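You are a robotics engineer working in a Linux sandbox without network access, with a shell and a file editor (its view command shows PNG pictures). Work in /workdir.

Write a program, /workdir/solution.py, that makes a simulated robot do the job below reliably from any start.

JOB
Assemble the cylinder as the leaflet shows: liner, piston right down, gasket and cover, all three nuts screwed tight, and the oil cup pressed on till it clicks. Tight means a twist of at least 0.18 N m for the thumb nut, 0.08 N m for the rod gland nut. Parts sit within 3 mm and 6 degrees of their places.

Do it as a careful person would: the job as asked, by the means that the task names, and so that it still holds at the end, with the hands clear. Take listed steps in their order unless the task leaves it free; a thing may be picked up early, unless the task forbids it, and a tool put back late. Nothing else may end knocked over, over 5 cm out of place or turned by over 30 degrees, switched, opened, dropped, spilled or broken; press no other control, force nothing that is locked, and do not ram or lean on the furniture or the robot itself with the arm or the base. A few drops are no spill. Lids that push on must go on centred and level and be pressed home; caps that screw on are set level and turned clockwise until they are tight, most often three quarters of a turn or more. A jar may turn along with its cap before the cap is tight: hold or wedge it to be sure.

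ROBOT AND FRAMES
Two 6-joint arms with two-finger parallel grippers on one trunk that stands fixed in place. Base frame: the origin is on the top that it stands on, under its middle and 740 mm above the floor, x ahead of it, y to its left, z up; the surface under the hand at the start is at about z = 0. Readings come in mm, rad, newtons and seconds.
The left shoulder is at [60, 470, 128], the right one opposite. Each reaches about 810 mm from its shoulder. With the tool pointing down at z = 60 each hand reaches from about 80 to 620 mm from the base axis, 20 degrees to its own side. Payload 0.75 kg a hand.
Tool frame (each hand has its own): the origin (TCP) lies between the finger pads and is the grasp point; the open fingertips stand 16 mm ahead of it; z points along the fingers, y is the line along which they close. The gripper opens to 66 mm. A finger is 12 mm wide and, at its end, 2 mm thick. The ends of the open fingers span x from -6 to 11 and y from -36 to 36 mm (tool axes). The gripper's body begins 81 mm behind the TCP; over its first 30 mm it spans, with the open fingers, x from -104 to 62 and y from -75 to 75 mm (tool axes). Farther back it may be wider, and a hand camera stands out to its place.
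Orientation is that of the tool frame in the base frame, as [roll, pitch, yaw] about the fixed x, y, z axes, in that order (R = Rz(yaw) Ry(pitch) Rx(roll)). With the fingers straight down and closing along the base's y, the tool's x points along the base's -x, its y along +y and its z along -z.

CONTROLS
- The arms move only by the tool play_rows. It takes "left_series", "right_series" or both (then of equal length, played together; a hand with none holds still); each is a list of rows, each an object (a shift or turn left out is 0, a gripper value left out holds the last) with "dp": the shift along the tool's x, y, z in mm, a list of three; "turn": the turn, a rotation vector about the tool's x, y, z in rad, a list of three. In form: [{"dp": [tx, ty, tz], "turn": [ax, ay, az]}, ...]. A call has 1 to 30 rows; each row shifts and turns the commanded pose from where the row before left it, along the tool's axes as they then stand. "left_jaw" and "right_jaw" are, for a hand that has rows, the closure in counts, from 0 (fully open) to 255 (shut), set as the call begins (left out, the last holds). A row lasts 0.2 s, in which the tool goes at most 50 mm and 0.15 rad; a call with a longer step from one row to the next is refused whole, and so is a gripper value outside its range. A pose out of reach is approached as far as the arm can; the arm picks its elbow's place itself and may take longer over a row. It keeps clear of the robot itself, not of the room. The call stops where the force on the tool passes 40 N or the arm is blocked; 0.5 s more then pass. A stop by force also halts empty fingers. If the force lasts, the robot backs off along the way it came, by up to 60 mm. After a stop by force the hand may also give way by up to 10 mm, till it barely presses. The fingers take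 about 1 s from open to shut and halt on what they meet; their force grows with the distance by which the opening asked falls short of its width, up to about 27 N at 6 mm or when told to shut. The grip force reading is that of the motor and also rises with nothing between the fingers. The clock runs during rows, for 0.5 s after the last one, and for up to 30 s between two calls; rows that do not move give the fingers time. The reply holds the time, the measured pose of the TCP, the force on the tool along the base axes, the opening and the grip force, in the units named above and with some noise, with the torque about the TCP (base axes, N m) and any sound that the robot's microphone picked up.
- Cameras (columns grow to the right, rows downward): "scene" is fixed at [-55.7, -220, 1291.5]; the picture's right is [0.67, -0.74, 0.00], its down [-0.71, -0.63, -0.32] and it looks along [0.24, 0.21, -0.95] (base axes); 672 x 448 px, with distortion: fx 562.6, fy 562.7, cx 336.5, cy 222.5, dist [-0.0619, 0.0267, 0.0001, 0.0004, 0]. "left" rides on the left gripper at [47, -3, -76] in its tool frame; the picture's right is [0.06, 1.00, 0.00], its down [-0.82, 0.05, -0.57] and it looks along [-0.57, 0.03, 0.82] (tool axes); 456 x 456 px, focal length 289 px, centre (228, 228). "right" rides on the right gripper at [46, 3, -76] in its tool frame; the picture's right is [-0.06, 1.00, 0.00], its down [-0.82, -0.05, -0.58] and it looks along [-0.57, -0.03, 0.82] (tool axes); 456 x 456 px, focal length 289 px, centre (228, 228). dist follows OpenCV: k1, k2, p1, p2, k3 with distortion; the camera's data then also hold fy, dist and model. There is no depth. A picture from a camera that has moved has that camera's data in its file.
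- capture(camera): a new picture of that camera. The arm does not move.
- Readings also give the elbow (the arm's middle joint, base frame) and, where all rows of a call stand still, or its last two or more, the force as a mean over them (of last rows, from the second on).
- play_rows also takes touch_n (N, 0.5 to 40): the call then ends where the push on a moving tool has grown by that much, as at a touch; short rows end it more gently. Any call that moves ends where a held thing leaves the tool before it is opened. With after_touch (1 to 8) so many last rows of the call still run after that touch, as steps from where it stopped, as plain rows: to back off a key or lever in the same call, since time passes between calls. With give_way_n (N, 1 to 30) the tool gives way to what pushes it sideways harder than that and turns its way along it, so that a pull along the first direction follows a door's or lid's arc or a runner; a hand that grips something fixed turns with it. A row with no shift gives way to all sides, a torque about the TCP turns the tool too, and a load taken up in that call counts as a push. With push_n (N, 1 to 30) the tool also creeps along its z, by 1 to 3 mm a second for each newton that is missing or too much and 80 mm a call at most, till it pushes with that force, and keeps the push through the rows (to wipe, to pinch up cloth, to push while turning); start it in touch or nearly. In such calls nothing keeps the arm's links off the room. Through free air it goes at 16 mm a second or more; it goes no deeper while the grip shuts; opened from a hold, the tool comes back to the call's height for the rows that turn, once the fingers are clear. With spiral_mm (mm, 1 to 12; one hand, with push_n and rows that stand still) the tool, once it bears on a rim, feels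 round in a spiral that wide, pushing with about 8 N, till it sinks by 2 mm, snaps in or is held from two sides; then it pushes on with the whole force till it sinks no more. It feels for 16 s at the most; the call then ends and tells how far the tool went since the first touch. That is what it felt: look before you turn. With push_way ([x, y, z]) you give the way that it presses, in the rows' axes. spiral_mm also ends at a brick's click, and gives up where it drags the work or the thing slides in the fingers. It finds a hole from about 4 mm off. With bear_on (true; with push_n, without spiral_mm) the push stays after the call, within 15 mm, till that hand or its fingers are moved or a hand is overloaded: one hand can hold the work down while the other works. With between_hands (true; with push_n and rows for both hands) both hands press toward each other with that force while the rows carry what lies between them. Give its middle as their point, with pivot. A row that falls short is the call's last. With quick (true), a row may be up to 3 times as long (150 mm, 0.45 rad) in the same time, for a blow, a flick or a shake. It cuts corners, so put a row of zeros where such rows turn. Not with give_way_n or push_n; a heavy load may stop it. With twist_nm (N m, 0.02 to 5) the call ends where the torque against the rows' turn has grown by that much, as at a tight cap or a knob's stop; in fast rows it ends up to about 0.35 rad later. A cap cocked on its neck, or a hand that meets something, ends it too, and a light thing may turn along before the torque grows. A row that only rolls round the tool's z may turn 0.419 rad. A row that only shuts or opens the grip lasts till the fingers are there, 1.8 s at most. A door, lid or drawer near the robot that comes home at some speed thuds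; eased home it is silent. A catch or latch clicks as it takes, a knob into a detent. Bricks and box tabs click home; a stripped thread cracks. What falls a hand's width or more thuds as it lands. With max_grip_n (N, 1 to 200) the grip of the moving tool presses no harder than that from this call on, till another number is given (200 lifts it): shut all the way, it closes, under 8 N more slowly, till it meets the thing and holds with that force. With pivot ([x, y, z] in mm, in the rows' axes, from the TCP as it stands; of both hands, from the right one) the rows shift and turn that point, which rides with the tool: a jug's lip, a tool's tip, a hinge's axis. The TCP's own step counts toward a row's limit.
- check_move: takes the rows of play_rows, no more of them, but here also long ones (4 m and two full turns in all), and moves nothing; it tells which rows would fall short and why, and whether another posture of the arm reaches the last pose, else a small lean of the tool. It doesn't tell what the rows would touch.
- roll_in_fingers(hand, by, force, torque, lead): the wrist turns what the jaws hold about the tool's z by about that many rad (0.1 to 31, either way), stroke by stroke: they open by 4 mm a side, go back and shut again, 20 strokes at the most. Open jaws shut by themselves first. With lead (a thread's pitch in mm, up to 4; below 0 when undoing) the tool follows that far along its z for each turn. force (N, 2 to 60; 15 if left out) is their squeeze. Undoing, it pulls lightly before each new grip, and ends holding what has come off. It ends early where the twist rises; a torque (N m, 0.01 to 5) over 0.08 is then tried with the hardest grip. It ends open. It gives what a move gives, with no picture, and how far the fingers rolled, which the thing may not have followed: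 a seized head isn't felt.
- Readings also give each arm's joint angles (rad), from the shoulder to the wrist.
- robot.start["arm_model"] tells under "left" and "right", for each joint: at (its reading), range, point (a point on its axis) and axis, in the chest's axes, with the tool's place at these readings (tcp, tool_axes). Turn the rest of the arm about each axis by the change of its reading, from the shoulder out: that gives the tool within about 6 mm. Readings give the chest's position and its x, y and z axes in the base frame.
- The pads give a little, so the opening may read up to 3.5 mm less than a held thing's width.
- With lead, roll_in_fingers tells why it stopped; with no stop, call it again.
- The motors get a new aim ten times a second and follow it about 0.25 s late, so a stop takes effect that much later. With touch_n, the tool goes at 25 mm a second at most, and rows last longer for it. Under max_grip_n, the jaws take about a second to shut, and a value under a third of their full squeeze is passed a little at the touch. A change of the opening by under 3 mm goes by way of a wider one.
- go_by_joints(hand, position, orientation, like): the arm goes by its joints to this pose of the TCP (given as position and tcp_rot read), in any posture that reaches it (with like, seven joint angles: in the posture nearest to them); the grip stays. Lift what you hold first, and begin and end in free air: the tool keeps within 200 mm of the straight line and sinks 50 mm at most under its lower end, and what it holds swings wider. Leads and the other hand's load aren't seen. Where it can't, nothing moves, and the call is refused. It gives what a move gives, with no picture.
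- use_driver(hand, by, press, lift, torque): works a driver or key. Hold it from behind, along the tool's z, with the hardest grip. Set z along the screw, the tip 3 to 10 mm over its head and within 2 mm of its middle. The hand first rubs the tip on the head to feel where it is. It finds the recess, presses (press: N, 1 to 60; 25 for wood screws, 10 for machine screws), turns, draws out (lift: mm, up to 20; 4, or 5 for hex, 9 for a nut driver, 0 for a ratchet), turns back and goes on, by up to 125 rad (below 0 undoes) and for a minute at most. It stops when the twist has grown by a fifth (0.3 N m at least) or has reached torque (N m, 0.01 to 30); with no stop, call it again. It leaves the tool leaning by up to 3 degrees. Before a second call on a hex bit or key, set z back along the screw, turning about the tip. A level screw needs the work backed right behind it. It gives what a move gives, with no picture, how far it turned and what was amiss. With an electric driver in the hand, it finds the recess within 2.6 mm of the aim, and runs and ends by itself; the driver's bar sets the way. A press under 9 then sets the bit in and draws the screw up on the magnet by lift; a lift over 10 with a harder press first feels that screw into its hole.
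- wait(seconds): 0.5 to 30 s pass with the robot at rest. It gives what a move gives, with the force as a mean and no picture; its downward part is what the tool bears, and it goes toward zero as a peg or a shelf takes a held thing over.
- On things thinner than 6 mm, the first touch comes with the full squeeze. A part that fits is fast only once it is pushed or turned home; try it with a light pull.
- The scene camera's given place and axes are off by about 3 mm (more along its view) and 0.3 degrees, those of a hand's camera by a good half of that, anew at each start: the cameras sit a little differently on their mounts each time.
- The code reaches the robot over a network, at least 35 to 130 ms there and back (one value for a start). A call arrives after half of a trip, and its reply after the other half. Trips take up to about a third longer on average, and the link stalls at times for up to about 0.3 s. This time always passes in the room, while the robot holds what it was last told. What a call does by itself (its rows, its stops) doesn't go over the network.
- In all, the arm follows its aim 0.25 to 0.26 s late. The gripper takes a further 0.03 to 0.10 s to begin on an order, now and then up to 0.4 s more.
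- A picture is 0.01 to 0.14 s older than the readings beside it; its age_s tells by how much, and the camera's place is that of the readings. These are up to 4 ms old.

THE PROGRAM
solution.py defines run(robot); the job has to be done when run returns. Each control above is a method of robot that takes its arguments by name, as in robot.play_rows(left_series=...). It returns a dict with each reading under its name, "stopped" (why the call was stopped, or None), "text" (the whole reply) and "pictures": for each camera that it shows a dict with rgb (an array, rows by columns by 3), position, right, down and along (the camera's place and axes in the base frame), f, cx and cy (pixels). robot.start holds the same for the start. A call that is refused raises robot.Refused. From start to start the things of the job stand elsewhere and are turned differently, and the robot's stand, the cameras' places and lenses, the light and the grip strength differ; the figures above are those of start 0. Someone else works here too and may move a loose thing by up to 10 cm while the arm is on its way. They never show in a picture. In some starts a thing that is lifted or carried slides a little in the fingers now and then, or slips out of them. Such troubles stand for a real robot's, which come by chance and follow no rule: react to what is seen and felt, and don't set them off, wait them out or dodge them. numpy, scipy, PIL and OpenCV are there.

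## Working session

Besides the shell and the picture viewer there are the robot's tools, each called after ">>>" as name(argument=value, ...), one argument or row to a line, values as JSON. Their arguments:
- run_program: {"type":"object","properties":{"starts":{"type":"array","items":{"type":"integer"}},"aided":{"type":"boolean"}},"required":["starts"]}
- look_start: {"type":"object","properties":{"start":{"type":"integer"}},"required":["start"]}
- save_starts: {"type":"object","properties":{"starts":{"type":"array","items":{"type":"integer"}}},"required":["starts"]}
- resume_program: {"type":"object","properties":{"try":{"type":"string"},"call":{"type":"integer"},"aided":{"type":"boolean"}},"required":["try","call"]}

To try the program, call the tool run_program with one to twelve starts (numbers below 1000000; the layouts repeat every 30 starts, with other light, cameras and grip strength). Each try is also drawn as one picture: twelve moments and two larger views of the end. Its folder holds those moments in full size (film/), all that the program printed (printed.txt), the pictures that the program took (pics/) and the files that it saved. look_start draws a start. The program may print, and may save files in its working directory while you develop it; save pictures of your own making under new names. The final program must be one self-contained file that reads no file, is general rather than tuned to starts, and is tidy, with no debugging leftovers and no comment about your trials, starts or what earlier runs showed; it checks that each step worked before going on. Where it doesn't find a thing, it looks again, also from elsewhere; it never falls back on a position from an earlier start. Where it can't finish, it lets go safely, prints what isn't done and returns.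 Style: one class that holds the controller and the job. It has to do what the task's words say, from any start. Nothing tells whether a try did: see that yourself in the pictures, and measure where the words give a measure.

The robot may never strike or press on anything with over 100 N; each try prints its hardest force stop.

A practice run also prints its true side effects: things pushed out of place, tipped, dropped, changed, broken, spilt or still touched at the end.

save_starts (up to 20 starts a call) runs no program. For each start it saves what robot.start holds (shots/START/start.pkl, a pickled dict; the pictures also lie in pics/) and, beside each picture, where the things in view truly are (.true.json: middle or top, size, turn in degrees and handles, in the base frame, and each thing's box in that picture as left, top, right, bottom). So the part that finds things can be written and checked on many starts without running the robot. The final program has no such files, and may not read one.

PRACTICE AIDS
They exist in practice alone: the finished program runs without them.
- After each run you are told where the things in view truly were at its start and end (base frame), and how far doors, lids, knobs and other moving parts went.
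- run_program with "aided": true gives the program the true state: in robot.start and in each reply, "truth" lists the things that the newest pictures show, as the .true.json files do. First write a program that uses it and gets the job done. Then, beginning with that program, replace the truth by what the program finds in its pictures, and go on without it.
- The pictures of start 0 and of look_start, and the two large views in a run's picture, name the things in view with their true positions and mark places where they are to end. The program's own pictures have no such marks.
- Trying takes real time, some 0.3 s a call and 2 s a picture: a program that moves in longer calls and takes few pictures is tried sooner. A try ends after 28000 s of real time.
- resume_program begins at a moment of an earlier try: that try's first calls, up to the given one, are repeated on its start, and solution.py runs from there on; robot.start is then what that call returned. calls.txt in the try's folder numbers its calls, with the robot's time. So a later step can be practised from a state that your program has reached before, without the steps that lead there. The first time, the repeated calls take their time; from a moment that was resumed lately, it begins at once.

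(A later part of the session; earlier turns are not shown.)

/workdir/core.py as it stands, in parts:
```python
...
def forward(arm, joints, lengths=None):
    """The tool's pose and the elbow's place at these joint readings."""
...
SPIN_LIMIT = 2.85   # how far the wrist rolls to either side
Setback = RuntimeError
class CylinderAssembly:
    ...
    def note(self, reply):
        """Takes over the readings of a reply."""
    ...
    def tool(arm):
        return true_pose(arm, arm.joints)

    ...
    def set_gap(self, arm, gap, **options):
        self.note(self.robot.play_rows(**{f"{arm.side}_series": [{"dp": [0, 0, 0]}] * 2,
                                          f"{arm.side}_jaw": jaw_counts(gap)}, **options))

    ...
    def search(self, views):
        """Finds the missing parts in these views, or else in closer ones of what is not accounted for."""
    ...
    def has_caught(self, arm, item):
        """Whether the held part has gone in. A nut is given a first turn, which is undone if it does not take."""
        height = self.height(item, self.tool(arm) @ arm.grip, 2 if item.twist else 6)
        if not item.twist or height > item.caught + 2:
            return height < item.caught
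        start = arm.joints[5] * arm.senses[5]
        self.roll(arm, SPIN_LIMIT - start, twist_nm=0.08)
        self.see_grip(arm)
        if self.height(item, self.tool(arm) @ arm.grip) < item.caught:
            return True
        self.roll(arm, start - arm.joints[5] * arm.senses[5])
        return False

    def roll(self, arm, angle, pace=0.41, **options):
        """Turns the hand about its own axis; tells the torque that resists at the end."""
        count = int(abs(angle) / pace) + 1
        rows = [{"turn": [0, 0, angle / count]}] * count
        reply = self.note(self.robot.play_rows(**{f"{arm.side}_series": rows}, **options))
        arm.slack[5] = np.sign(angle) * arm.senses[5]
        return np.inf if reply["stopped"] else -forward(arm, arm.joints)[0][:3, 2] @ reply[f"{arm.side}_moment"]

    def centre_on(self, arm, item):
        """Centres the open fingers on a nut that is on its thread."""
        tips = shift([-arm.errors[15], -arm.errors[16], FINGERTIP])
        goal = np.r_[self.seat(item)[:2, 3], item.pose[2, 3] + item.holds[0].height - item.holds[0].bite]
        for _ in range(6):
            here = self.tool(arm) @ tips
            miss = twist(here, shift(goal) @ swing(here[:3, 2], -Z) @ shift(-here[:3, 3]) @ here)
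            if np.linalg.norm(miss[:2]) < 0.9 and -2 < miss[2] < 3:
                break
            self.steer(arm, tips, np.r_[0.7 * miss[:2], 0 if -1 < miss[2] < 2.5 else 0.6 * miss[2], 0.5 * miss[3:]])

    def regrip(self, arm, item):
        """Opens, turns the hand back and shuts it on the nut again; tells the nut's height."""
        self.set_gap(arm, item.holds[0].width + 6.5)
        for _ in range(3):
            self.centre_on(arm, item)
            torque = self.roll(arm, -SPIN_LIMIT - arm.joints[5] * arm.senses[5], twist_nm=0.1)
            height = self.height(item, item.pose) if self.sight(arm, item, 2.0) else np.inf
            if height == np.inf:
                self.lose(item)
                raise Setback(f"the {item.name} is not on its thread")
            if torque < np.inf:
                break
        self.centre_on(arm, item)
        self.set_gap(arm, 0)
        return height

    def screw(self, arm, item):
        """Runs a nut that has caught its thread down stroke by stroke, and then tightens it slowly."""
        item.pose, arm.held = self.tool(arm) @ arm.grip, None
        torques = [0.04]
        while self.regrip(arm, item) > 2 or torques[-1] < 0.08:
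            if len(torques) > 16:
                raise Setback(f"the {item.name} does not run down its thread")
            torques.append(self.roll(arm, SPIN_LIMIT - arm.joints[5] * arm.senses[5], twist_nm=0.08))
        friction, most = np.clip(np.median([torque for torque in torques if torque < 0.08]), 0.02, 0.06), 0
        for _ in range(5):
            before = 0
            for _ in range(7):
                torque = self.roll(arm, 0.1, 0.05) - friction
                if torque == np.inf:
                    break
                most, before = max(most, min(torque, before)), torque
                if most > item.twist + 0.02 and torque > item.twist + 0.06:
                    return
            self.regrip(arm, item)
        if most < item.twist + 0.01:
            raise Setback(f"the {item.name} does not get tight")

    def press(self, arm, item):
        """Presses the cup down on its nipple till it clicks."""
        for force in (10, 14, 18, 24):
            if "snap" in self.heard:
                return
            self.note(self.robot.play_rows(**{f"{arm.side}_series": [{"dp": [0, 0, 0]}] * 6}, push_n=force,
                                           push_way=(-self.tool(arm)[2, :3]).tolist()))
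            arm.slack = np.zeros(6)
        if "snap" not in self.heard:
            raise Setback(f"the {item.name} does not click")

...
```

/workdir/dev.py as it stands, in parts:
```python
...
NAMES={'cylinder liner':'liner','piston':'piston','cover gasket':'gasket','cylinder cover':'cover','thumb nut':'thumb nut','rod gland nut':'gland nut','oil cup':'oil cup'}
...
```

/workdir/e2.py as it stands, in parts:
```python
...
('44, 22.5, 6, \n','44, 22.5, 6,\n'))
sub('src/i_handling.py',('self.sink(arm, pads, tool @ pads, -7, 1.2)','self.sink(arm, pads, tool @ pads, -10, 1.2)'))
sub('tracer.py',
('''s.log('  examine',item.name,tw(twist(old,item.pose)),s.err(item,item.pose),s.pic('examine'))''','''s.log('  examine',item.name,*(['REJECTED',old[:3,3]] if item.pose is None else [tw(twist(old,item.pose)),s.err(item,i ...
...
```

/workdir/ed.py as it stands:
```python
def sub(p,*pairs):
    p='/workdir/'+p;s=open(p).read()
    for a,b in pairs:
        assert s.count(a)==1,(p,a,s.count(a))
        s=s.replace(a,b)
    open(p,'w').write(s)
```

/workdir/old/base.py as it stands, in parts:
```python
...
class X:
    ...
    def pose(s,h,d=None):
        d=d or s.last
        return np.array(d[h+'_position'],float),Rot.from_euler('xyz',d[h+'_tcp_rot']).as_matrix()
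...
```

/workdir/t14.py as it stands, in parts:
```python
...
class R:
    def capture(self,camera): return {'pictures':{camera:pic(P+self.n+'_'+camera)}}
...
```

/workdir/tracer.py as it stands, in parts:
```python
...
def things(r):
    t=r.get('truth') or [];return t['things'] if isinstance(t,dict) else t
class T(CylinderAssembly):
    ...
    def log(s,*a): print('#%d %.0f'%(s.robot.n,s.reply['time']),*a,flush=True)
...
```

>>> run_program(
  starts=[45,20,29,28,16,23,10,24,25,27,9,2],
  aided=true,
)

```text
start 45: the program ran to its end; ended at 1145 s after 1004 calls; force stops 0; side effects: none; picture: runs/033_start45/film.png
truly, at the start (base frame, mm): cylinder liner middle [190.0, 105.0, 37.0], turned -88.0 degrees; piston middle [388.0, 188.0, 50.0], turned 88.0 degrees; cover gasket middle [195.0, 215.0, 22.0], turned -90.0 degrees; cylinder cover middle [287.0, 183.0, 22.0], turned 84.0 degrees; thumb nut middle [206.0, -134.0, 22.0], turned 13.0 degrees; thumb nut middle [191.0, -292.0, 22.0], turned -50.0 degrees; rod gland nut middle [256.0, -152.0, 17.0], turned -70.0 degrees; oil cup middle [265.0, -203.0, 25.0], turned 83.0 degrees; cylinder casting middle [235.0, -30.0, 53.0], turned -90.0 degrees; cylinder board middle [250.0, -30.0, 11.0], turned -90.0 degrees; leaflet middle [521.0, -25.0, 133.0], turned -91.0 degrees
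truly, at the end (base frame, mm): piston middle [235.0, -29.0, 73.0], turned 56.0 degrees; cylinder cover middle [235.0, -29.0, 93.0], turned 89.0 degrees; thumb nut middle [236.0, 11.0, 100.0], turned 173.0 degrees; thumb nut middle [235.0, -69.0, 100.0], turned 66.0 degrees; rod gland nut middle [235.0, -29.0, 107.0], turned 95.0 degrees; oil cup middle [192.0, -29.0, 73.0], turned -157.0 degrees; cylinder casting middle [235.0, -29.0, 53.0], turned -91.0 degrees
#771 900 STOPPED stopped in row 2 (right hand): the held thing left the tool; the commanded pose is now the measured one
The cylinder is assembled.
#1003 1137 DONE oil cup

start 20: the program ran to its end; ended at 1067 s after 976 calls; force stops 0; side effects: none; picture: runs/033_start20/film.png
truly, at the start (base frame, mm): cylinder liner middle [172.0, 109.0, 37.0], turned -28.0 degrees; piston middle [290.0, 67.0, 59.0], turned 82.0 degrees; cover gasket middle [145.0, 215.0, 22.0], turned -90.0 degrees; cylinder cover middle [306.0, 198.0, 22.0], turned -50.0 degrees; thumb nut middle [132.0, -202.0, 22.0], turned -75.0 degrees; thumb nut middle [201.0, -240.0, 22.0], turned 13.0 degrees; rod gland nut middle [335.0, -148.0, 8.0], turned 121.0 degrees; oil cup middle [281.0, -246.0, 25.0], turned -114.0 degrees; leaflet middle [475.0, -30.0, 133.0], turned -90.0 degrees; cylinder casting middle [185.0, -30.0, 53.0], turned -90.0 degrees; cylinder board middle [200.0, -30.0, 11.0], turned -90.0 degrees
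truly, at the end (base frame, mm): piston middle [185.0, -29.0, 73.0], turned 67.0 degrees; cover gasket middle [185.0, -29.0, 80.0], turned -91.0 degrees; cylinder cover middle [185.0, -29.0, 93.0], turned -90.0 degrees; thumb nut middle [186.0, 11.0, 100.0], turned 47.0 degrees; thumb nut middle [185.0, -69.0, 100.0], turned 156.0 degrees; rod gland nut middle [185.0, -29.0, 107.0], turned -165.0 degrees; oil cup middle [142.0, -29.0, 73.0], turned -159.0 degrees
The cylinder is assembled.
#975 1062 DONE oil cup

start 29: the program ran to its end; ended at 1087 s after 968 calls; force stops 0; side effects: none; picture: runs/033_start29/film.png
truly, at the start (base frame, mm): cylinder liner middle [189.0, 116.0, 37.0], turned -122.0 degrees; piston middle [299.0, 122.0, 59.0], turned -81.0 degrees; cover gasket middle [145.0, 215.0, 22.0], turned -90.0 degrees; cylinder cover middle [306.0, 224.0, 22.0], turned 9.0 degrees; thumb nut middle [164.0, -170.0, 22.0], turned 169.0 degrees; thumb nut middle [193.0, -324.0, 22.0], turned 32.0 degrees; rod gland nut middle [275.0, -134.0, 17.0], turned 115.0 degrees; oil cup middle [280.0, -196.0, 25.0], turned -24.0 degrees; leaflet middle [475.0, -30.0, 133.0], turned -90.0 degrees; cylinder casting middle [185.0, -30.0, 53.0], turned -90.0 degrees; cylinder board middle [200.0, -30.0, 11.0], turned -90.0 degrees
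truly, at the end (base frame, mm): piston middle [187.0, -24.0, 73.0], turned -94.0 degrees; cylinder cover middle [187.0, -24.0, 93.0], turned -88.0 degrees; thumb nut middle [185.0, 16.0, 100.0], turned -64.0 degrees; thumb nut middle [188.0, -64.0, 100.0], turned -166.0 degrees; rod gland nut middle [187.0, -24.0, 107.0], turned -78.0 degrees; oil cup middle [144.0, -26.0, 73.0], turned -68.0 degrees
#578 671 RIG MOVED [1.72 5.31 0.00 | -0.00 -0.00 2.27]
The cylinder is assembled.
#967 1081 DONE oil cup

start 28: the program ran to its end; ended at 1236 s after 957 calls; force stops 0; side effects: none; picture: runs/033_start28/film.png
truly, at the start (base frame, mm): cylinder liner middle [205.0, 205.0, 37.0], turned 152.0 degrees; piston middle [413.0, 152.0, 36.0], turned -107.0 degrees; cover gasket middle [195.0, 315.0, 22.0], turned -90.0 degrees; cylinder cover middle [378.0, 296.0, 18.0], turned 82.0 degrees; thumb nut middle [220.0, -41.0, 22.0], turned -178.0 degrees; thumb nut middle [180.0, -179.0, 22.0], turned -19.0 degrees; rod gland nut middle [359.0, -106.0, 17.0], turned -30.0 degrees; oil cup middle [241.0, -199.0, 25.0], turned 95.0 degrees; cylinder casting middle [235.0, 70.0, 53.0], turned -90.0 degrees; cylinder board middle [250.0, 70.0, 11.0], turned -90.0 degrees; leaflet middle [525.0, 70.0, 133.0], turned -90.0 degrees
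truly, at the end (base frame, mm): piston middle [235.0, 70.0, 73.0], turned -108.0 degrees; cover gasket middle [235.0, 70.0, 80.0], turned -90.0 degrees; cylinder cover middle [236.0, 70.0, 93.0], turned 90.0 degrees; thumb nut middle [236.0, 110.0, 100.0], turned -52.0 degrees; thumb nut middle [235.0, 30.0, 100.0], turned 105.0 degrees; rod gland nut middle [236.0, 70.0, 107.0], turned 165.0 degrees; oil cup middle [192.0, 71.0, 73.0], turned -145.0 degrees; cylinder casting middle [235.0, 70.0, 53.0], turned -90.0 degrees; cylinder board middle [250.0, 70.0, 11.0], turned -90.0 degrees
The cylinder is assembled.
#956 1228 DONE oil cup

start 16: the program ran to its end; ended at 1197 s after 1019 calls; force stops 0; side effects: none; picture: runs/033_start16/film.png
truly, at the start (base frame, mm): cylinder liner middle [213.0, 121.0, 37.0], turned 47.0 degrees; piston middle [312.0, 128.0, 59.0], turned 74.0 degrees; cover gasket middle [195.0, 265.0, 22.0], turned -90.0 degrees; cylinder cover middle [287.0, 326.0, 22.0], turned -82.0 degrees; thumb nut middle [212.0, -86.0, 22.0], turned -76.0 degrees; thumb nut middle [231.0, -158.0, 22.0], turned 49.0 degrees; rod gland nut middle [325.0, -115.0, 17.0], turned 130.0 degrees; oil cup middle [381.0, -155.0, 9.0], turned -95.0 degrees; leaflet middle [505.0, 32.0, 133.0], turned -93.0 degrees; cylinder casting middle [235.0, 20.0, 53.0], turned -90.0 degrees; cylinder board middle [250.0, 20.0, 11.0], turned -90.0 degrees
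truly, at the end (base frame, mm): piston middle [235.0, 21.0, 73.0], turned 58.0 degrees; cover gasket middle [235.0, 21.0, 80.0], turned -90.0 degrees; cylinder cover middle [235.0, 21.0, 93.0], turned -90.0 degrees; thumb nut middle [235.0, 61.0, 100.0], turned 95.0 degrees; thumb nut middle [235.0, -19.0, 100.0], turned -170.0 degrees; rod gland nut middle [235.0, 21.0, 107.0], turned -50.0 degrees; oil cup middle [192.0, 21.0, 73.0], turned -54.0 degrees
The cylinder is assembled.
#1018 1190 DONE oil cup

start 23: the program ran to its end; ended at 1233 s after 1007 calls; force stops 0; side effects: none; picture: runs/033_start23/film.png
truly, at the start (base frame, mm): cylinder liner middle [204.0, 56.0, 37.0], turned 179.0 degrees; piston middle [341.0, 48.0, 50.0], turned 6.0 degrees; cover gasket middle [145.0, 165.0, 22.0], turned -90.0 degrees; cylinder cover middle [322.0, 184.0, 19.0], turned -79.0 degrees; thumb nut middle [202.0, -193.0, 22.0], turned 39.0 degrees; thumb nut middle [200.0, -365.0, 22.0], turned -102.0 degrees; rod gland nut middle [269.0, -242.0, 17.0], turned 148.0 degrees; oil cup middle [334.0, -286.0, 9.0], turned 83.0 degrees; cylinder casting middle [185.0, -80.0, 53.0], turned -90.0 degrees; leaflet middle [475.0, -80.0, 133.0], turned -90.0 degrees; cylinder board middle [200.0, -80.0, 11.0], turned -90.0 degrees
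truly, at the end (base frame, mm): piston middle [185.0, -80.0, 73.0], turned 19.0 degrees; cover gasket middle [185.0, -79.0, 80.0], turned -90.0 degrees; cylinder cover middle [185.0, -79.0, 93.0], turned -90.0 degrees; thumb nut middle [185.0, -40.0, 100.0], turned -178.0 degrees; thumb nut middle [185.0, -120.0, 100.0], turned 56.0 degrees; rod gland nut middle [185.0, -79.0, 107.0], turned -33.0 degrees; oil cup middle [142.0, -79.0, 73.0], turned 85.0 degrees; cylinder casting middle [185.0, -80.0, 53.0], turned -90.0 degrees; cylinder board middle [200.0, -80.0, 11.0], turned -90.0 degrees; leaflet middle [475.0, -80.0, 133.0], turned -90.0 degrees
The cylinder is assembled.
#1006 1228 DONE oil cup

start 10: the program ran to its end; ended at 1523 s after 1182 calls; force stops 0; side effects: none; picture: runs/033_start10/film.png
truly, at the start (base frame, mm): cylinder liner middle [140.0, 155.0, 37.0], turned -88.0 degrees; piston middle [255.0, 159.0, 59.0], turned 41.0 degrees; cover gasket middle [145.0, 265.0, 22.0], turned -90.0 degrees; cylinder cover middle [327.0, 312.0, 19.0], turned 11.0 degrees; thumb nut middle [171.0, -98.0, 22.0], turned -108.0 degrees; thumb nut middle [151.0, -212.0, 22.0], turned 76.0 degrees; rod gland nut middle [321.0, -105.0, 12.0], turned -38.0 degrees; oil cup middle [344.0, -168.0, 17.0], turned 143.0 degrees; leaflet middle [460.0, -58.0, 133.0], turned -93.0 degrees; cylinder casting middle [185.0, 20.0, 53.0], turned -90.0 degrees; cylinder board middle [200.0, 20.0, 11.0], turned -90.0 degrees
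truly, at the end (base frame, mm): piston middle [185.0, 20.0, 73.0], turned 25.0 degrees; cylinder cover middle [185.0, 20.0, 93.0], turned -92.0 degrees; thumb nut middle [186.0, 60.0, 100.0], turned 35.0 degrees; thumb nut middle [184.0, -20.0, 100.0], turned -164.0 degrees; rod gland nut middle [185.0, 20.0, 107.0], turned 8.0 degrees; oil cup middle [142.0, 21.0, 73.0], turned -29.0 degrees; leaflet middle [460.0, -58.0, 133.0], turned -93.0 degrees
Setback: the cover is not where it was.
#793 1048 STOPPED stopped in row 2 (right hand): the held thing left the tool; the commanded pose is now the measured one
The cylinder is assembled.
#1181 1517 DONE oil cup

start 24: the program ran to its end; ended at 1656 s after 1327 calls; force stops 0; side effects: none; picture: runs/033_start24/film.png
truly, at the start (base frame, mm): cylinder liner middle [138.0, 174.0, 37.0], turned -109.0 degrees; piston middle [303.0, 209.0, 59.0], turned -112.0 degrees; cover gasket middle [145.0, 315.0, 22.0], turned -90.0 degrees; cylinder cover middle [245.0, 370.0, 22.0], turned 168.0 degrees; thumb nut middle [179.0, -74.0, 22.0], turned 47.0 degrees; thumb nut middle [203.0, -150.0, 22.0], turned -58.0 degrees; rod gland nut middle [323.0, -61.0, 12.0], turned 172.0 degrees; oil cup middle [344.0, -146.0, 17.0], turned -15.0 degrees; leaflet middle [457.0, 58.0, 133.0], turned -91.0 degrees; cylinder casting middle [185.0, 70.0, 53.0], turned -90.0 degrees; cylinder board middle [200.0, 70.0, 11.0], turned -90.0 degrees
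truly, at the end (base frame, mm): piston middle [187.0, 66.0, 73.0], turned -140.0 degrees; cover gasket middle [187.0, 67.0, 80.0], turned -88.0 degrees; cylinder cover middle [187.0, 66.0, 93.0], turned 93.0 degrees; thumb nut middle [185.0, 106.0, 100.0], turned 175.0 degrees; thumb nut middle [188.0, 26.0, 100.0], turned 4.0 degrees; rod gland nut middle [187.0, 66.0, 107.0], turned 140.0 degrees; oil cup middle [144.0, 65.0, 73.0], turned 42.0 degrees; cylinder casting middle [187.0, 66.0, 53.0], turned -87.0 degrees; cylinder board middle [201.0, 70.0, 11.0], turned -90.0 degrees; leaflet middle [457.0, 58.0, 133.0], turned -91.0 degrees
#558 693 STOPPED stopped in row 16 (right hand): the held thing left the tool; the commanded pose is now the measured one
Setback: the arm was stopped on its way: stopped in row 16 (right hand): the held thing left the tool; the commanded pose is now the measured one.
#633 808 STOPPED stopped in row 8 (right hand): the held thing left the tool; the commanded pose is now the measured one
Setback: the arm was stopped on its way: stopped in row 8 (right hand): the held thing left the tool; the commanded pose is now the measured one.
#896 1143 STOPPED stopped in row 2 (left hand): the held thing left the tool; the commanded pose is now the measured one
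#908 1152 RIG MOVED [1.20 -3.93 0.00 | 0.00 -0.00 2.36]
The cylinder is assembled.
#1326 1651 DONE oil cup

start 25: the program ran to its end; ended at 1334 s after 1130 calls; force stops 0; side effects: none; picture: runs/033_start25/film.png
truly, at the start (base frame, mm): cylinder liner middle [240.0, 205.0, 37.0], turned -88.0 degrees; piston middle [364.0, 193.0, 59.0], turned -42.0 degrees; cover gasket middle [245.0, 315.0, 22.0], turned -90.0 degrees; cylinder cover middle [402.0, 335.0, 22.0], turned -155.0 degrees; thumb nut middle [224.0, -89.0, 22.0], turned -142.0 degrees; thumb nut middle [280.0, -206.0, 22.0], turned -49.0 degrees; rod gland nut middle [407.0, -29.0, 17.0], turned 154.0 degrees; oil cup middle [302.0, -126.0, 25.0], turned -180.0 degrees; cylinder casting middle [285.0, 70.0, 53.0], turned -90.0 degrees; cylinder board middle [300.0, 70.0, 11.0], turned -90.0 degrees; leaflet middle [566.0, 61.0, 133.0], turned -90.0 degrees
truly, at the end (base frame, mm): piston middle [289.0, 71.0, 73.0], turned -57.0 degrees; cover gasket middle [289.0, 72.0, 80.0], turned -92.0 degrees; cylinder cover middle [289.0, 72.0, 93.0], turned 89.0 degrees; thumb nut middle [290.0, 111.0, 100.0], turned 1.0 degrees; thumb nut middle [288.0, 31.0, 100.0], turned 103.0 degrees; rod gland nut middle [289.0, 72.0, 107.0], turned 5.0 degrees; oil cup middle [246.0, 72.0, 73.0], turned 134.0 degrees; cylinder casting middle [289.0, 71.0, 53.0], turned -92.0 degrees; cylinder board middle [301.0, 71.0, 11.0], turned -90.0 degrees
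Setback: the thumb nut is not where it was.
#539 687 STOPPED stopped in row 2 (left hand): the held thing left the tool; the commanded pose is now the measured one
#549 695 RIG MOVED [3.70 -1.97 0.00 | 0.00 -0.00 -1.45]
#770 944 RIG MOVED [2.38 5.16 0.00 | -0.00 -0.00 0.05]
The cylinder is assembled.
#1129 1328 DONE oil cup

start 27: the program ran to its end; ended at 1056 s after 962 calls; force stops 0; side effects: none; picture: runs/033_start27/film.png
truly, at the start (base frame, mm): cylinder liner middle [213.0, 184.0, 37.0], turned -9.0 degrees; piston middle [334.0, 200.0, 59.0], turned 121.0 degrees; cover gasket middle [195.0, 315.0, 22.0], turned -90.0 degrees; cylinder cover middle [333.0, 293.0, 22.0], turned -124.0 degrees; thumb nut middle [235.0, -26.0, 22.0], turned 169.0 degrees; thumb nut middle [201.0, -169.0, 22.0], turned -78.0 degrees; rod gland nut middle [328.0, -93.0, 17.0], turned 179.0 degrees; oil cup middle [295.0, -221.0, 25.0], turned -131.0 degrees; leaflet middle [505.0, 119.0, 133.0], turned -92.0 degrees; cylinder casting middle [235.0, 70.0, 53.0], turned -90.0 degrees; cylinder board middle [250.0, 70.0, 11.0], turned -90.0 degrees
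truly, at the end (base frame, mm): piston middle [236.0, 69.0, 73.0], turned 105.0 degrees; cover gasket middle [236.0, 69.0, 80.0], turned -91.0 degrees; cylinder cover middle [236.0, 70.0, 93.0], turned -91.0 degrees; thumb nut middle [236.0, 109.0, 100.0], turned -66.0 degrees; thumb nut middle [235.0, 29.0, 100.0], turned 63.0 degrees; rod gland nut middle [236.0, 70.0, 107.0], turned 13.0 degrees; oil cup middle [193.0, 70.0, 73.0], turned -162.0 degrees; cylinder casting middle [236.0, 69.0, 53.0], turned -91.0 degrees; leaflet middle [505.0, 119.0, 133.0], turned -92.0 degrees; cylinder board middle [250.0, 70.0, 11.0], turned -90.0 degrees
The cylinder is assembled.
#961 1050 DONE oil cup

start 9: the program ran to its end; ended at 1052 s after 879 calls; force stops 0; side effects: none; picture: runs/033_start9/film.png
truly, at the start (base frame, mm): cylinder liner middle [190.0, 105.0, 37.0], turned -88.0 degrees; piston middle [392.0, 84.0, 50.0], turned -125.0 degrees; cover gasket middle [195.0, 215.0, 22.0], turned -90.0 degrees; cylinder cover middle [344.0, 295.0, 21.0], turned 57.0 degrees; thumb nut middle [190.0, -165.0, 22.0], turned -90.0 degrees; thumb nut middle [225.0, -227.0, 22.0], turned 152.0 degrees; rod gland nut middle [394.0, -17.0, 8.0], turned -143.0 degrees; oil cup middle [317.0, -256.0, 25.0], turned 101.0 degrees; cylinder casting middle [235.0, -30.0, 53.0], turned -90.0 degrees; cylinder board middle [250.0, -30.0, 11.0], turned -90.0 degrees; leaflet middle [525.0, -15.0, 133.0], turned -90.0 degrees
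truly, at the end (base frame, mm): piston middle [235.0, -31.0, 73.0], turned -154.0 degrees; cylinder cover middle [236.0, -31.0, 93.0], turned -91.0 degrees; thumb nut middle [235.0, 10.0, 100.0], turned 34.0 degrees; thumb nut middle [235.0, -70.0, 100.0], turned -68.0 degrees; rod gland nut middle [236.0, -31.0, 107.0], turned 21.0 degrees; oil cup middle [192.0, -30.0, 73.0], turned 56.0 degrees; cylinder casting middle [235.0, -30.0, 53.0], turned -90.0 degrees
The cylinder is assembled.
#878 1046 DONE oil cup

start 2: the program ran to its end; ended at 1225 s after 999 calls; force stops 0; side effects: none; picture: runs/033_start2/film.png
truly, at the start (base frame, mm): cylinder liner middle [290.0, 155.0, 37.0], turned -88.0 degrees; piston middle [393.0, 154.0, 59.0], turned 49.0 degrees; cover gasket middle [295.0, 265.0, 22.0], turned -90.0 degrees; cylinder cover middle [445.0, 242.0, 22.0], turned -14.0 degrees; thumb nut middle [319.0, -124.0, 22.0], turned 131.0 degrees; thumb nut middle [295.0, -243.0, 22.0], turned 165.0 degrees; rod gland nut middle [492.0, -108.0, 8.0], turned -105.0 degrees; oil cup middle [346.0, -227.0, 25.0], turned 57.0 degrees; cylinder casting middle [335.0, 20.0, 53.0], turned -90.0 degrees; cylinder board middle [350.0, 20.0, 11.0], turned -90.0 degrees; leaflet middle [625.0, 20.0, 133.0], turned -90.0 degrees
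truly, at the end (base frame, mm): piston middle [335.0, 29.0, 73.0], turned 39.0 degrees; cover gasket middle [334.0, 29.0, 80.0], turned -88.0 degrees; cylinder cover middle [335.0, 29.0, 93.0], turned -88.0 degrees; thumb nut middle [333.0, 69.0, 100.0], turned -2.0 degrees; thumb nut middle [295.0, -242.0, 22.0], turned 165.0 degrees; rod gland nut middle [492.0, -108.0, 8.0], turned -105.0 degrees; oil cup middle [346.0, -226.0, 25.0], turned 57.0 degrees
Setback: the thumb nut does not get tight.
Setback: the thumb nut does not get tight.
Setback: the thumb nut is not on its thread.
Setback: the thumb nut is not on its thread.
#808 1009 RIG MOVED [0.28 3.85 0.00 | 0.00 0.00 1.90]
Setback: the thumb nut does not get tight.
#986 1206 STOPPED stopped in row 3 (left hand): the held thing left the tool; the commanded pose is now the measured one
Setback: the thumb nut is not on its thread.
Not done: thumb nut, thumb nut, gland nut, oil cup.
#994 1214 recover
```

```bash
cd /workdir; cat > tq.py <<'E'
import sys,re,json,glob,numpy as np
for d in sorted(glob.glob('runs/%s_*'%sys.argv[1])):
    L=open(d+'/log.txt').read().splitlines();out=[];slow=[]
    for l in L:
        m=re.search(r'roll 0.10 -> (\S+)',l)
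        if m: slow.append(float(m.group(1)))
        if 'UNDO' in l: U=np.array(json.loads(l[l.index('[['):]))
        if 'REDO' in l:
            R=np.array(json.loads(l[l.index('[['):]))
            out.append('%s n%d max%.2f undo%.0f(%.2f) redo: '%(l.split()[3][:2],len(slow),max([s for s in slow if s<9],default=0),U[-1,0],U[:,1].min())+' '.join('%.0f:%.0f'%(a,100*b) if b<9 else 'X' for a,b in R[2::2]));slow=[]
    print(d[-8:]);[print('   ',o) for o in out]
E
python3 tq.py 033
```

```text
_start10
    th n11 max0.35 undo-3(-0.26) redo: -2:25 -2:17 -2:27 -1:20 -1:19 -1:8 -1:9 0:11 0:20 -1:10 -1:18
    th n35 max0.32 undo-10(-0.27) redo: -4:30 2:45 5:21 6:49 6:20 6:12 6:0 6:9 6:4 6:3 6:-2
    gl n2 max0.22 undo-77(-0.12) redo: -66:5 -58:-0 -50:-1 -42:3 -34:1 -26:4 -18:4 -10:13 -3:13 2:19 7:25
_start16
    th n3 max0.34 undo-77(-0.24) redo: -65:2 -57:3 -49:2 -41:6 -33:6 -25:10 -17:10 -10:19 -3:32 2:38 4:30
    th n2 max0.38 undo-74(-0.27) redo: -62:8 -54:6 -47:7 -38:6 -30:6 -22:11 -14:14 -7:20 -1:34 3:41 4:27
    gl n2 max0.18 undo-77(-0.07) redo: -65:4 -57:5 -49:0 -42:4 -33:2 -25:2 -17:-1 -9:11 -2:17 6:20 8:17
3_start2
_start20
    th n29 max0.34 undo-7(-0.30) redo: -5:24 -4:18 -4:28 -1:35 0:14 0:24 1:19 1:30 4:21 4:35 4:21
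    th n6 max0.36 undo-69(-0.20) redo: -58:5 -50:2 -42:3 -34:4 -26:6 -18:10 -12:16 -7:24 -3:34 -1:33 -1:30
    gl n4 max0.21 undo-77(-0.17) redo: -65:7 -57:3 -49:7 -41:0 -33:3 -25:6 -18:10 -10:14 -3:19 0:29 0:22
_start23
    th n4 max0.30 undo-75(-0.20) redo: -64:1 -56:3 -48:1 -40:5 -32:1 -24:4 -17:9 -9:16 -3:28 2:34 2:20
    th n6 max0.40 undo-72(-0.21) redo: -61:1 -53:7 -45:0 -37:2 -29:4 -21:8 -14:13 -8:21 -2:33 0:35 1:25
    gl n2 max0.22 undo-77(-0.17) redo: -65:2 -57:-1 -50:4 -41:-2 -34:2 -25:5 -18:5 -10:12 -2:18 0:26 0:18
_start24
    th n35 max0.30 undo-36(-0.29) redo: -25:11 -17:15 -10:22 -3:36 1:21 1:11 1:30 1:15 2:12 2:23 2:20
    th n7 max0.31 undo-25(-0.35) redo: -16:20 -9:28 -2:46 2:25 2:44 2:34 3:28 3:16 3:24 X 0:0
    gl n3 max0.23 undo-74(-0.20) redo: -63:-1 -55:4 -47:3 -39:8 -31:5 -23:5 -15:13 -8:16 0:21 0:23 0:16
_start25
    th n16 max0.33 undo-3(-0.30) redo: -2:25 -2:21 0:44 2:14 3:15 3:33 3:20 3:8 3:25 3:22 4:3
    th n14 max0.31 undo-55(-0.25) redo: -44:12 -36:6 -28:6 -20:11 -13:14 -7:25 -2:33 2:32 2:17 3:30 4:38
    gl n5 max0.21 undo-71(-0.17) redo: -60:6 -52:6 -44:1 -36:5 -28:5 -20:11 -13:16 -5:22 0:25 0:18 0:18
_start27
    th n3 max0.31 undo-75(-0.21) redo: -64:1 -56:3 -48:7 -40:7 -32:6 -24:8 -16:9 -9:19 -2:33 3:40 5:38
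    th n3 max0.38 undo-77(-0.25) redo: -66:6 -58:6 -50:6 -41:1 -33:8 -25:10 -18:9 -10:18 -3:27 2:41 6:43
    gl n3 max0.18 undo-77(-0.13) redo: -66:5 -58:7 -49:7 -41:2 -33:3 -26:3 -18:9 -10:6 -2:17 6:17 7:33
_start28
    th n2 max0.40 undo-65(-0.28) redo: -55:3 -47:8 -39:4 -31:8 -23:11 -15:15 -9:26 -3:31 0:39 1:15 1:31
    th n5 max0.36 undo-75(-0.25) redo: -65:5 -56:2 -49:4 -40:4 -33:6 -25:10 -17:10 -10:24 -4:32 0:43 3:38
    gl n2 max0.17 undo-76(-0.15) redo: -65:3 -57:-0 -49:8 -41:8 -33:4 -25:5 -17:9 -9:12 -1:20 6:20 8:26
_start29
    th n5 max0.29 undo-46(-0.27) redo: -35:-0 -28:11 -20:9 -12:15 -6:25 -2:14 -1:43 6:47 6:19 6:11 6:7
    th n6 max0.29 undo-53(-0.27) redo: -41:2 -34:6 -26:2 -18:8 -11:12 -6:20 -2:25 -2:12 -2:27 0:35 1:13
    gl n5 max0.20 undo-67(-0.17) redo: -56:2 -48:2 -40:1 -32:1 -24:12 -16:10 -9:12 -2:19 0:29 0:21 0:36
_start45
    th n10 max0.35 undo-69(-0.19) redo: -58:8 -49:2 -42:7 -34:8 -26:6 -19:9 -11:17 -6:24 -2:26 -1:24 -1:30
    th n4 max0.28 undo-31(-0.31) redo: -20:7 -13:16 -6:23 1:40 3:4 3:16 3:8 3:1 3:7 3:4 3:5
    gl n4 max0.20 undo-77(-0.17) redo: -65:2 -57:8 -49:3 -41:5 -33:5 -25:8 -17:7 -10:13 -3:16 0:22 0:17
3_start9
    th n2 max0.36 undo-73(-0.31) redo: -62:6 -54:5 -46:4 -38:3 -30:11 -23:11 -15:14 -8:26 -3:34 1:43 2:22
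    th n3 max0.35 undo-76(-0.28) redo: -65:5 -56:1 -48:0 -41:-0 -33:0 -25:7 -17:10 -10:23 -3:38 2:45 4:39
    gl n2 max0.33 undo-77(-0.17) redo: -66:4 -58:8 -50:7 -42:5 -34:3 -26:4 -18:8 -10:14 -2:19 0:24 0:34
```

```bash
cd /workdir && python3 - <<'E'
import re
L=open('runs/033_start2/log.txt').read().splitlines()
i=[k for k,l in enumerate(L) if '=== part 4' in l][0]
cur=[]
for l in L[i:i+175]:
    m=re.search(r'roll 0.10 -> (\S+) .*gap (\S+)',l)
    if m: cur.append(m.group(1));continue
    if cur: print('    slow',' '.join(cur));cur=[]
    if 'sight True' in l or 'approach' in l: continue
    print(re.sub(' +',' ',l)[:130])
E
```

```text
#356 432 === part 4
#356 432 plan thumb nut right 19 30 tilt 0 (array([185.16, 151.18, 0. ]), np.float64(0.0)) 8s
#379 475 grip 0.83/70 g0.89/9 [0.30 -0.10 0.24 | -0.01 0.01 0.29] gap 24.7 vs truth [-1.3 -0.3 1. ] T0/0 d41
#394 489 sink to -2.5: 7 steps [0.30 3.56 1.15 | 1.06 -0.14 -0.01] F [2.8 7.1 8.1] ['2', '3', '6', '8', '7', '8']
#399 495 plan thumb nut left 19 0 tilt 0 None 1s
#421 525 grip 0.80/58 g0.85/39 [-0.45 0.10 -0.38 | -0.02 0.12 -0.02] gap 24.8 vs truth [-0.4 -0.4 -0.4] T0/0 d45
#425 534 grip 0.85/59 g0.84/82 [0.12 0.03 0.26 | -0.05 0.11 -0.03] gap 24.8 vs truth [-0.3 0.7 0.5] T0/0 d46
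#432 540 grip 0.86/58 g0.81/72 [0.03 0.02 0.02 | -0.06 0.11 -0.03] gap 24.8 vs truth [0.3 0.6 0.7] T0/0 d47
#440 548 sink to 1.9: 5 steps [0.34 0.38 5.83 | -0.60 -0.43 -0.11] F [ 2.7 -3.7 10.3] ['2', '3', '3', '7', '10']
#442 549 grip 0.84/57 g0.81/72 [-0.05 -0.00 0.13 | -0.05 0.06 -0.02] gap 24.7 vs truth [0. 0.5 0.5] T1/0 d48
#443 555 roll 5.42 -> 0.016 spin -2.84 F [-3.9 5.1 0.9] gap 24.8
#445 556 grip 0.83/57 g0.80/94 [0.19 0.03 -0.78 | 0.05 0.08 -0.02] gap 24.8 vs truth [ 0.1 0.3 -0.4] T1/0 d49
#445 556 caught True [0.49 0.06 4.76]
#447 558 centre [ 0.7 -0.1 -4.1] -> [ 0.6 0.3 -1.9] 1
#453 566 centre [ 0.8 -0.5 -2.8] -> [ 0.1 0.9 -0.5] 3
#454 567 height 5.56 9 calls [81.0]
#455 573 roll 5.70 -> 0.049 spin -2.84 F [ 1.7 -3.4 4.6] gap 24.7
#463 582 centre [-0.1 -1.9 0.4] -> [-0.2 0.8 0.4] 4
#464 584 height 4.86 9 calls [115.0]
#465 589 roll 5.70 -> 0.005 spin -2.84 F [-3. 3.9 0.3] gap 24.8
#468 592 centre [-0.3 -1.4 0.8] -> [-0.3 -0.6 0.8] 2
#474 599 centre [1.1 1.6 0.2] -> [ 0.5 -0.1 2. ] 3
#475 601 height 4.12 10 calls [151.0]
#476 606 roll 5.69 -> 0.031 spin -2.83 F [-1.5 4.2 2. ] gap 25.2
#479 609 centre [ 0.5 -2.4 0.7] -> [-0.4 0.3 0.3] 2
#484 616 centre [0.7 0.9 1.2] -> [-0.4 -0.3 0.5] 2
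#485 617 height 2.87 9 calls [-174.0]
#486 622 roll 5.70 -> 0.033 spin -2.84 F [-5.9 9. -0.2] gap 25.1
#491 630 height 2.19 5 calls [-141.0]
#492 635 roll 5.70 -> 0.052 spin -2.84 F [ 1.5 -0.4 1. ] gap 24.8
#498 643 centre [-1.4 -0.7 0.7] -> [-0.6 -0.5 -0.9] 2
#499 644 height 1.01 7 calls [-105.0]
#500 648 roll 5.69 -> inf spin -1.47 F [0.4 3.5 1.3] gap 25.0
#503 651 centre [ 1.1 -0.2 -0.9] -> [-0.2 -0.4 -0.6] 2
#508 657 centre [-1.9 0.3 -1.5] -> [-0.3 -0.5 -1.3] 2
#509 658 height -0.05 9 calls [9.0]
    slow 0.238 0.158 0.096 0.197 0.200 0.177 0.151
#521 671 centre [ 0.6 -1.3 -1.3] -> [ 0.3 -0.8 -1.3] 1
#522 672 height 0.03 6 calls [8.0]
    slow 0.189 0.130 0.054 0.227 0.192 0.171 0.139
#531 683 centre [-0.1 1.5 -0.6] -> [-0.1 -0.8 -0.7] 1
#536 687 centre [-0.2 -1. -1. ] -> [-0.3 -0.6 -2.8] 2
#537 689 height 0.27 8 calls [7.0]
    slow 0.223 0.191 0.112 0.143 0.241 0.167 0.097
#549 702 centre [ 0.7 1.4 -2.3] -> [-0.2 -0.6 -1.3] 4
#555 707 centre [-0.2 1. -2. ] -> [ 0.3 -0.2 -1.9] 3
#556 709 height 0.14 12 calls [6.0]
    slow 0.233 0.162 0.109 0.140 0.264 0.191 0.084
#565 719 centre [0.5 1.4 1.2] -> [-0.4 0.4 1.8] 1
#570 724 centre [ 0.6 -1.3 2.6] -> [-0.2 0.2 -1.9] 2
#571 725 height 0.37 8 calls [5.0]
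    slow 0.240 0.202 0.118 0.144 0.246 0.156 0.107
#581 737 centre [-0.7 1.4 -1. ] -> [ 0.3 -0.6 -0.2] 2
#585 740 centre [ 0.5 -0.8 -0.5] -> [-0. -0.1 -0.7] 1
#586 741 height 0.37 8 calls [4.0]
Setback: the thumb nut does not get tight.
#586 741 recover
#590 747 === part 4
#590 747 plan thumb nut left 19 0 tilt 2 None 2s
#614 778 centre [ 1.5 0.7 -2.8] -> [-0.1 -0.1 1. ] 2
#615 779 height 0.53 7 calls [4.0]
#616 780 roll 5.70 -> inf spin 2.78 F [ 5.2 -6.1 -4.6] gap 24.4
#618 782 centre [-0.7 -1. 1.2] -> [-0.3 -0.6 1.1] 1
#622 785 centre [ 0.4 -1. 1.4] -> [ 0.2 -0.7 0.8] 1
#623 787 height 0.22 7 calls [4.0]
    slow 0.237 0.203 0.157 0.075 0.226 0.115 0.186
#632 798 centre [-1. 0.5 0.5] -> [-0.7 0.1 0.6] 1
#638 803 centre [1.1 0.2 1.2] -> [-0.1 -0.2 -0.5] 3
#639 804 height 0.45 9 calls [3.0]
    slow 0.225 0.256 0.180 0.262 0.159 0.210 0.177
#648 815 centre [-2. -2. -0.6] -> [ 0.4 0.7 -1.1] 1
#655 821 centre [ 0.1 1.1 -1.2] -> [ 0.6 -0.5 -2.4] 4
#656 822 height 0.29 10 calls [2.0]
    slow 0.214 0.257 0.106 0.210 0.344 0.087 0.367
#665 833 centre [ 1.1 -2.3 -2. ] -> [-0.3 0.5 -2.5] 1
#674 841 centre [ 0.3 1.1 -2.9] -> [-0.3 -0.3 -0.1] 6
#675 842 height 0.56 12 calls [1.0]
    slow 0.220 0.300 0.114 0.194 0.071 0.214 0.127
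#687 855 centre [-0.5 0.8 0.6] -> [ 0.7 -0.4 0.1] 1
#688 857 height 0.17 6 calls [0.0]
```

```bash
cd /workdir && grep -n -B4 -A3 "not on its thread" runs/033_start2/log.txt | grep -v "roll 0.10" | cut -c1-170 | sed 's/  */ /g'; grep -h "STOPPED\|torque" runs/033_start2/calls.txt | head -3; grep -rn "twist\|torque" old/*.py 2>/dev/null | head -0; grep -rhE "torque" runs/01[4-9]*/printed.txt | cut -c1-220 | head -4
```

```text
289-#734 912 roll 5.70 -> inf spin 2.77 F [ 0.3 -0.4 -5.7] gap 23.4
290-#739 916 centre [-0.1 -2.1 0.9] -> [0. 0.8 1.3] 4
291-#742 918 weak gauge g0.67/64 [-0.90 2.50 -0.42 | -0.08 0.09 -0.04]
292-#742 918 sight True ['0.85/61'] g0.67/64 [-1.09 1.80 -0.22 | -0.00 0.00 -0.00] vs truth [-0. 0.7 1. ] T1/0 d74
293:Setback: the thumb nut is not on its thread.
294-#742 918 recover
295-#746 924 === part 4
296-#746 924 find again thumb nut [334.89 65.8 88.51]
--
307-#780 970 height 0.29 8 calls [0.0]
308-#781 971 roll 5.69 -> inf spin 2.75 F [ 3.7 -7.2 -3.6] gap 21.8
309-#785 974 weak gauge g0.40/65 [-0.70 1.00 -0.45 | 0.05 0.20 0.18]
310-#785 974 sight True ['0.86/62'] g0.40/65 [-0.37 1.62 -0.01 | 0.00 0.00 0.00] vs truth [0.8 0. 1.1] T1/0 d79
311:Setback: the thumb nut is not on its thread.
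312-#785 974 recover
313-#789 980 === part 4
314-#789 980 find again thumb nut [334.88 67.06 88.58]
--
430-#991 1211 centre [-11. -11.1 -1.1] -> [-0.5 0.4 -1.6] 4
431-#994 1214 weak gauge g0.45/68 [-0.47 -0.08 -0.15 | 0.05 0.01 0.10]
432-#994 1214 sight True ['0.84/62'] g0.45/68 [-0.33 1.34 -0.36 | 0.00 -0.00 0.00] vs truth [ 0. -0.2 1.1] T1/0 d96
433:Setback: the thumb nut is not on its thread.
434-#994 1214 recover
435-Not done: thumb nut, thumb nut, gland nut, oil cup.
#312 t 375.9 q6 -111.7 axis [ 0.55 -0.09 17.12] F [ 0.2 -1.5 -1. ] tau 0.202 24.9 stopped in row 3 (right hand): the torque grew by the amount asked; the commanded pose is now the measured one None [(95.0, [284.0, -71.0,
#318 t 379.9 q6 -111.6 axis [ 0.33 -0.29 16.41] F [-0.8 -0.2  0.6] tau 0.217 24.8 stopped in row 3 (right hand): the torque grew by the amount asked; the commanded pose is now the measured one None [(94.0, [284.0, -71.0,
#324 t 384.7 q6 -107.9 axis [ 0.27 -0.19 16.33] F [-0.3 -0.4 -0.4] tau 0.115 24.5 stopped in row 3 (right hand): the torque grew by the amount asked; the commanded pose is now the measured one None [(93.0, [284.0, -71.0,
#330 t 389.5 q6 -106.5 axis [ 0.26 -0.19 16.33] F [-2.2 -1.3  0.1] tau 0.172 24.8 stopped in row 4 (right hand): the torque grew by the amount asked; the commanded pose is now the measured one None [(92.0, [284.0, -71.0,
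```

```bash
cd /workdir && python3 - <<'E'
from ed import sub
s=open('src/i_handling.py').read()
a=s.index('    def roll(self');b=s.index('    def centre_on')
s=s[:a]+'''    def roll(self, arm, end, torque, pace=0.41):
        """Rolls the wrist, gently at first, toward an angle; tells if it was stopped by this torque."""
        angle = end - arm.joints[5] * arm.senses[5]
        marks = np.cumsum(np.minimum(0.05 * 1.4 ** np.arange(29), pace))
        steps = np.sign(angle) * np.diff(np.r_[0, marks[marks < abs(angle)], abs(angle)])
        rows = [{"turn": [0, 0, step]} for step in steps.tolist()]
        reply = self.note(self.robot.play_rows(**{f"{arm.side}_series": rows}, twist_nm=torque))
        arm.slack[5] = np.sign(angle) * arm.senses[5]
        return "torque" in str(reply["stopped"])

'''+s[b:]
a=s.index('    def screw(self');b=s.index('    def press(')
s=s[:a]+'''    def screw(self, arm, item):
        """Runs a nut that has caught its thread down stroke by stroke, and then tightens it slowly: well past
        the torque that it needs, or by less if the fingers slip first."""
        item.pose, arm.held = self.tool(arm) @ arm.grip, None
        strokes, stalled = 0, False
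        while self.regrip(arm, item) > 2 or not stalled:
            if strokes == 16:
                raise Setback(f"the {item.name} does not run down its thread")
            strokes, stalled = strokes + 1, self.roll(arm, SPIN_LIMIT, 0.08)
        for margin in (0.1, 0.06, 0.03):
            if self.roll(arm, arm.joints[5] * arm.senses[5] + 0.9, item.twist + margin, 0.05):
                return
            self.regrip(arm, item)
        raise Setback(f"the {item.name} does not get tight")

'''+s[b:]
open('src/i_handling.py','w').write(s)
sub('src/i_handling.py',
('''        self.roll(arm, SPIN_LIMIT - start, twist_nm=0.08)
''','''        self.roll(arm, SPIN_LIMIT, 0.08)
'''),
('''        self.roll(arm, start - arm.joints[5] * arm.senses[5])
''','''        self.roll(arm, start, 0.2)
'''),
('''            torque = self.roll(arm, -SPIN_LIMIT - arm.joints[5] * arm.senses[5], twist_nm=0.1)
''','''            stalled = self.roll(arm, -SPIN_LIMIT, 0.1)
'''),
('''            if torque < np.inf:
                break
''','''            if not stalled:
                break
'''))
s=open('tracer.py').read()
a=s.index('    def roll(s');b=s.index('    def regrip')
s=s[:a]+'''    def roll(s,arm,end,torque,pace=.41):
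        q=arm.joints[5]*arm.senses[5];r=super().roll(arm,end,torque,pace)
        if end>q or r: s.log('  roll lim %.2f'%torque,r,'went %.2f of %.2f'%(arm.joints[5]*arm.senses[5]-q,end-q),'tau %.2f'%(-forward(arm,arm.joints)[0][:3,2]@s.reply[arm.side+'_moment']),'F',arm.force,'gap',arm.gap)
        return r
'''+s[b:]
open('tracer.py','w').write(s)
E
cat > gauger.py <<'E'
"""practice harness: after tightening, undoes each nut and records torque against its true turn"""
from tracer import *
import tracer
class G(T):
    def nut_yaw(s,arm,item):
        r=s.robot.capture(camera=arm.side)
        t=[t['yaw'] for t in things(r) if NAMES.get(t['name'])==item.name and np.linalg.norm(t['centre'][:2]-item.pose[:2,3])<15]
        return t[0] if t else np.nan
    def plain(s,arm,angle,pace):
        n=int(abs(angle)/pace)+1;r=s.note(s.robot.play_rows(**{arm.side+'_series':[{'turn':[0,0,angle/n]}]*n}));arm.slack[5]=np.sign(angle)*arm.senses[5]
        return float(-forward(arm,arm.joints)[0][:3,2]@r[arm.side+'_moment'])
    def screw(s,arm,item):
        super().screw(arm,item)
        y0=s.nut_yaw(arm,item)
        s.set_gap(arm,item.holds[0].width+6.5);y1=s.nut_yaw(arm,item);s.centre_on(arm,item);s.plain(arm,1.5,.4);s.centre_on(arm,item);s.set_gap(arm,0)
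        rel=lambda:(y1-s.nut_yaw(arm,item)+180)%360-180
        tq=s.plain(arm,-1.0,0.1);s.log('UNDO',item.name,y0,y1,json.dumps([[float(rel()),tq]]));out=[]
        for k in range(24):
            tq=s.plain(arm,0.07,0.05);out.append((rel(),round(tq,3)))
            if out[-1][0]>=0: break
        s.log('REDO',item.name,json.dumps([[float(a),float(b)] for a,b in out]))
tracer.T=G
E
cat > tq.py <<'E'
import sys,re,json,glob,numpy as np
for d in sorted(glob.glob('runs/%s_*'%sys.argv[1])):
    L=open(d+'/log.txt').read().splitlines();out=[];slow=[]
    for l in L:
        m=re.search(r'roll lim (0.[12][1-9]) (\S+) went (\S+) of \S+ tau (\S+)',l)
        if m: slow.append('%s%s@%s(%s)'%(m.group(1)[2:],m.group(2)[0],m.group(3),m.group(4)))
        if 'UNDO' in l: U=np.array(json.loads(l[l.index('[['):]))
        if 'REDO' in l:
            R=np.array(json.loads(l[l.index('[['):]))
            out.append('%s %s undo%.0f: '%(l.split()[3][:2],' '.join(slow),U[-1,0])+' '.join('%.0f:%.0f'%(a,100*b) for a,b in R[-5:]));slow=[]
        if 'DONE' in l and slow: out.append(' '.join(slow));slow=[]
    print(d[-7:],' | '.join(out))
E
python3 build.py; python3 -c "import gauger"; sed -n '/def has_caught/,/def press/p' core.py
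```

```text
    def has_caught(self, arm, item):
        """Whether the held part has gone in. A nut is given a first turn, which is undone if it does not take."""
        height = self.height(item, self.tool(arm) @ arm.grip, 2 if item.twist else 6)
        if not item.twist or height > item.caught + 2:
            return height < item.caught
        start = arm.joints[5] * arm.senses[5]
        self.roll(arm, SPIN_LIMIT, 0.08)
        self.see_grip(arm)
        if self.height(item, self.tool(arm) @ arm.grip) < item.caught:
            return True
        self.roll(arm, start, 0.2)
        return False

    def roll(self, arm, end, torque, pace=0.41):
        """Rolls the wrist, gently at first, toward an angle; tells if it was stopped by this torque."""
        angle = end - arm.joints[5] * arm.senses[5]
        marks = np.cumsum(np.minimum(0.05 * 1.4 ** np.arange(29), pace))
        steps = np.sign(angle) * np.diff(np.r_[0, marks[marks < abs(angle)], abs(angle)])
        rows = [{"turn": [0, 0, step]} for step in steps.tolist()]
        reply = self.note(self.robot.play_rows(**{f"{arm.side}_series": rows}, twist_nm=torque))
        arm.slack[5] = np.sign(angle) * arm.senses[5]
        return "torque" in str(reply["stopped"])

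    def centre_on(self, arm, item):
        """Centres the open fingers on a nut that is on its thread."""
        tips = shift([-arm.errors[15], -arm.errors[16], FINGERTIP])
        goal = np.r_[self.seat(item)[:2, 3], item.pose[2, 3] + item.holds[0].height - item.holds[0].bite]
        for _ in range(6):
            here = self.tool(arm) @ tips
            miss = twist(here, shift(goal) @ swing(here[:3, 2], -Z) @ shift(-here[:3, 3]) @ here)
            if np.linalg.norm(miss[:2]) < 0.9 and -2 < miss[2] < 3:
                break
            self.steer(arm, tips, np.r_[0.7 * miss[:2], 0 if -1 < miss[2] < 2.5 else 0.6 * miss[2], 0.5 * miss[3:]])

    def regrip(self, arm, item):
        """Opens, turns the hand back and shuts it on the nut again; tells the nut's height."""
        self.set_gap(arm, item.holds[0].width + 6.5)
        for _ in range(3):
            self.centre_on(arm, item)
            stalled = self.roll(arm, -SPIN_LIMIT, 0.1)
            height = self.height(item, item.pose) if self.sight(arm, item, 2.0) else np.inf
            if height == np.inf:
                self.lose(item)
                raise Setback(f"the {item.name} is not on its thread")
            if not stalled:
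                break
        self.centre_on(arm, item)
        self.set_gap(arm, 0)
        return height

    def screw(self, arm, item):
        """Runs a nut that has caught its thread down stroke by stroke, and then tightens it slowly: well past
        the torque that it needs, or by less if the fingers slip first."""
        item.pose, arm.held = self.tool(arm) @ arm.grip, None
        strokes, stalled = 0, False
        while self.regrip(arm, item) > 2 or not stalled:
            if strokes == 16:
                raise Setback(f"the {item.name} does not run down its thread")
            strokes, stalled = strokes + 1, self.roll(arm, SPIN_LIMIT, 0.08)
        for margin in (0.1, 0.06, 0.03):
            if self.roll(arm, arm.joints[5] * arm.senses[5] + 0.9, item.twist + margin, 0.05):
                return
            self.regrip(arm, item)
        raise Setback(f"the {item.name} does not get tight")

    def press(self, arm, item):
```

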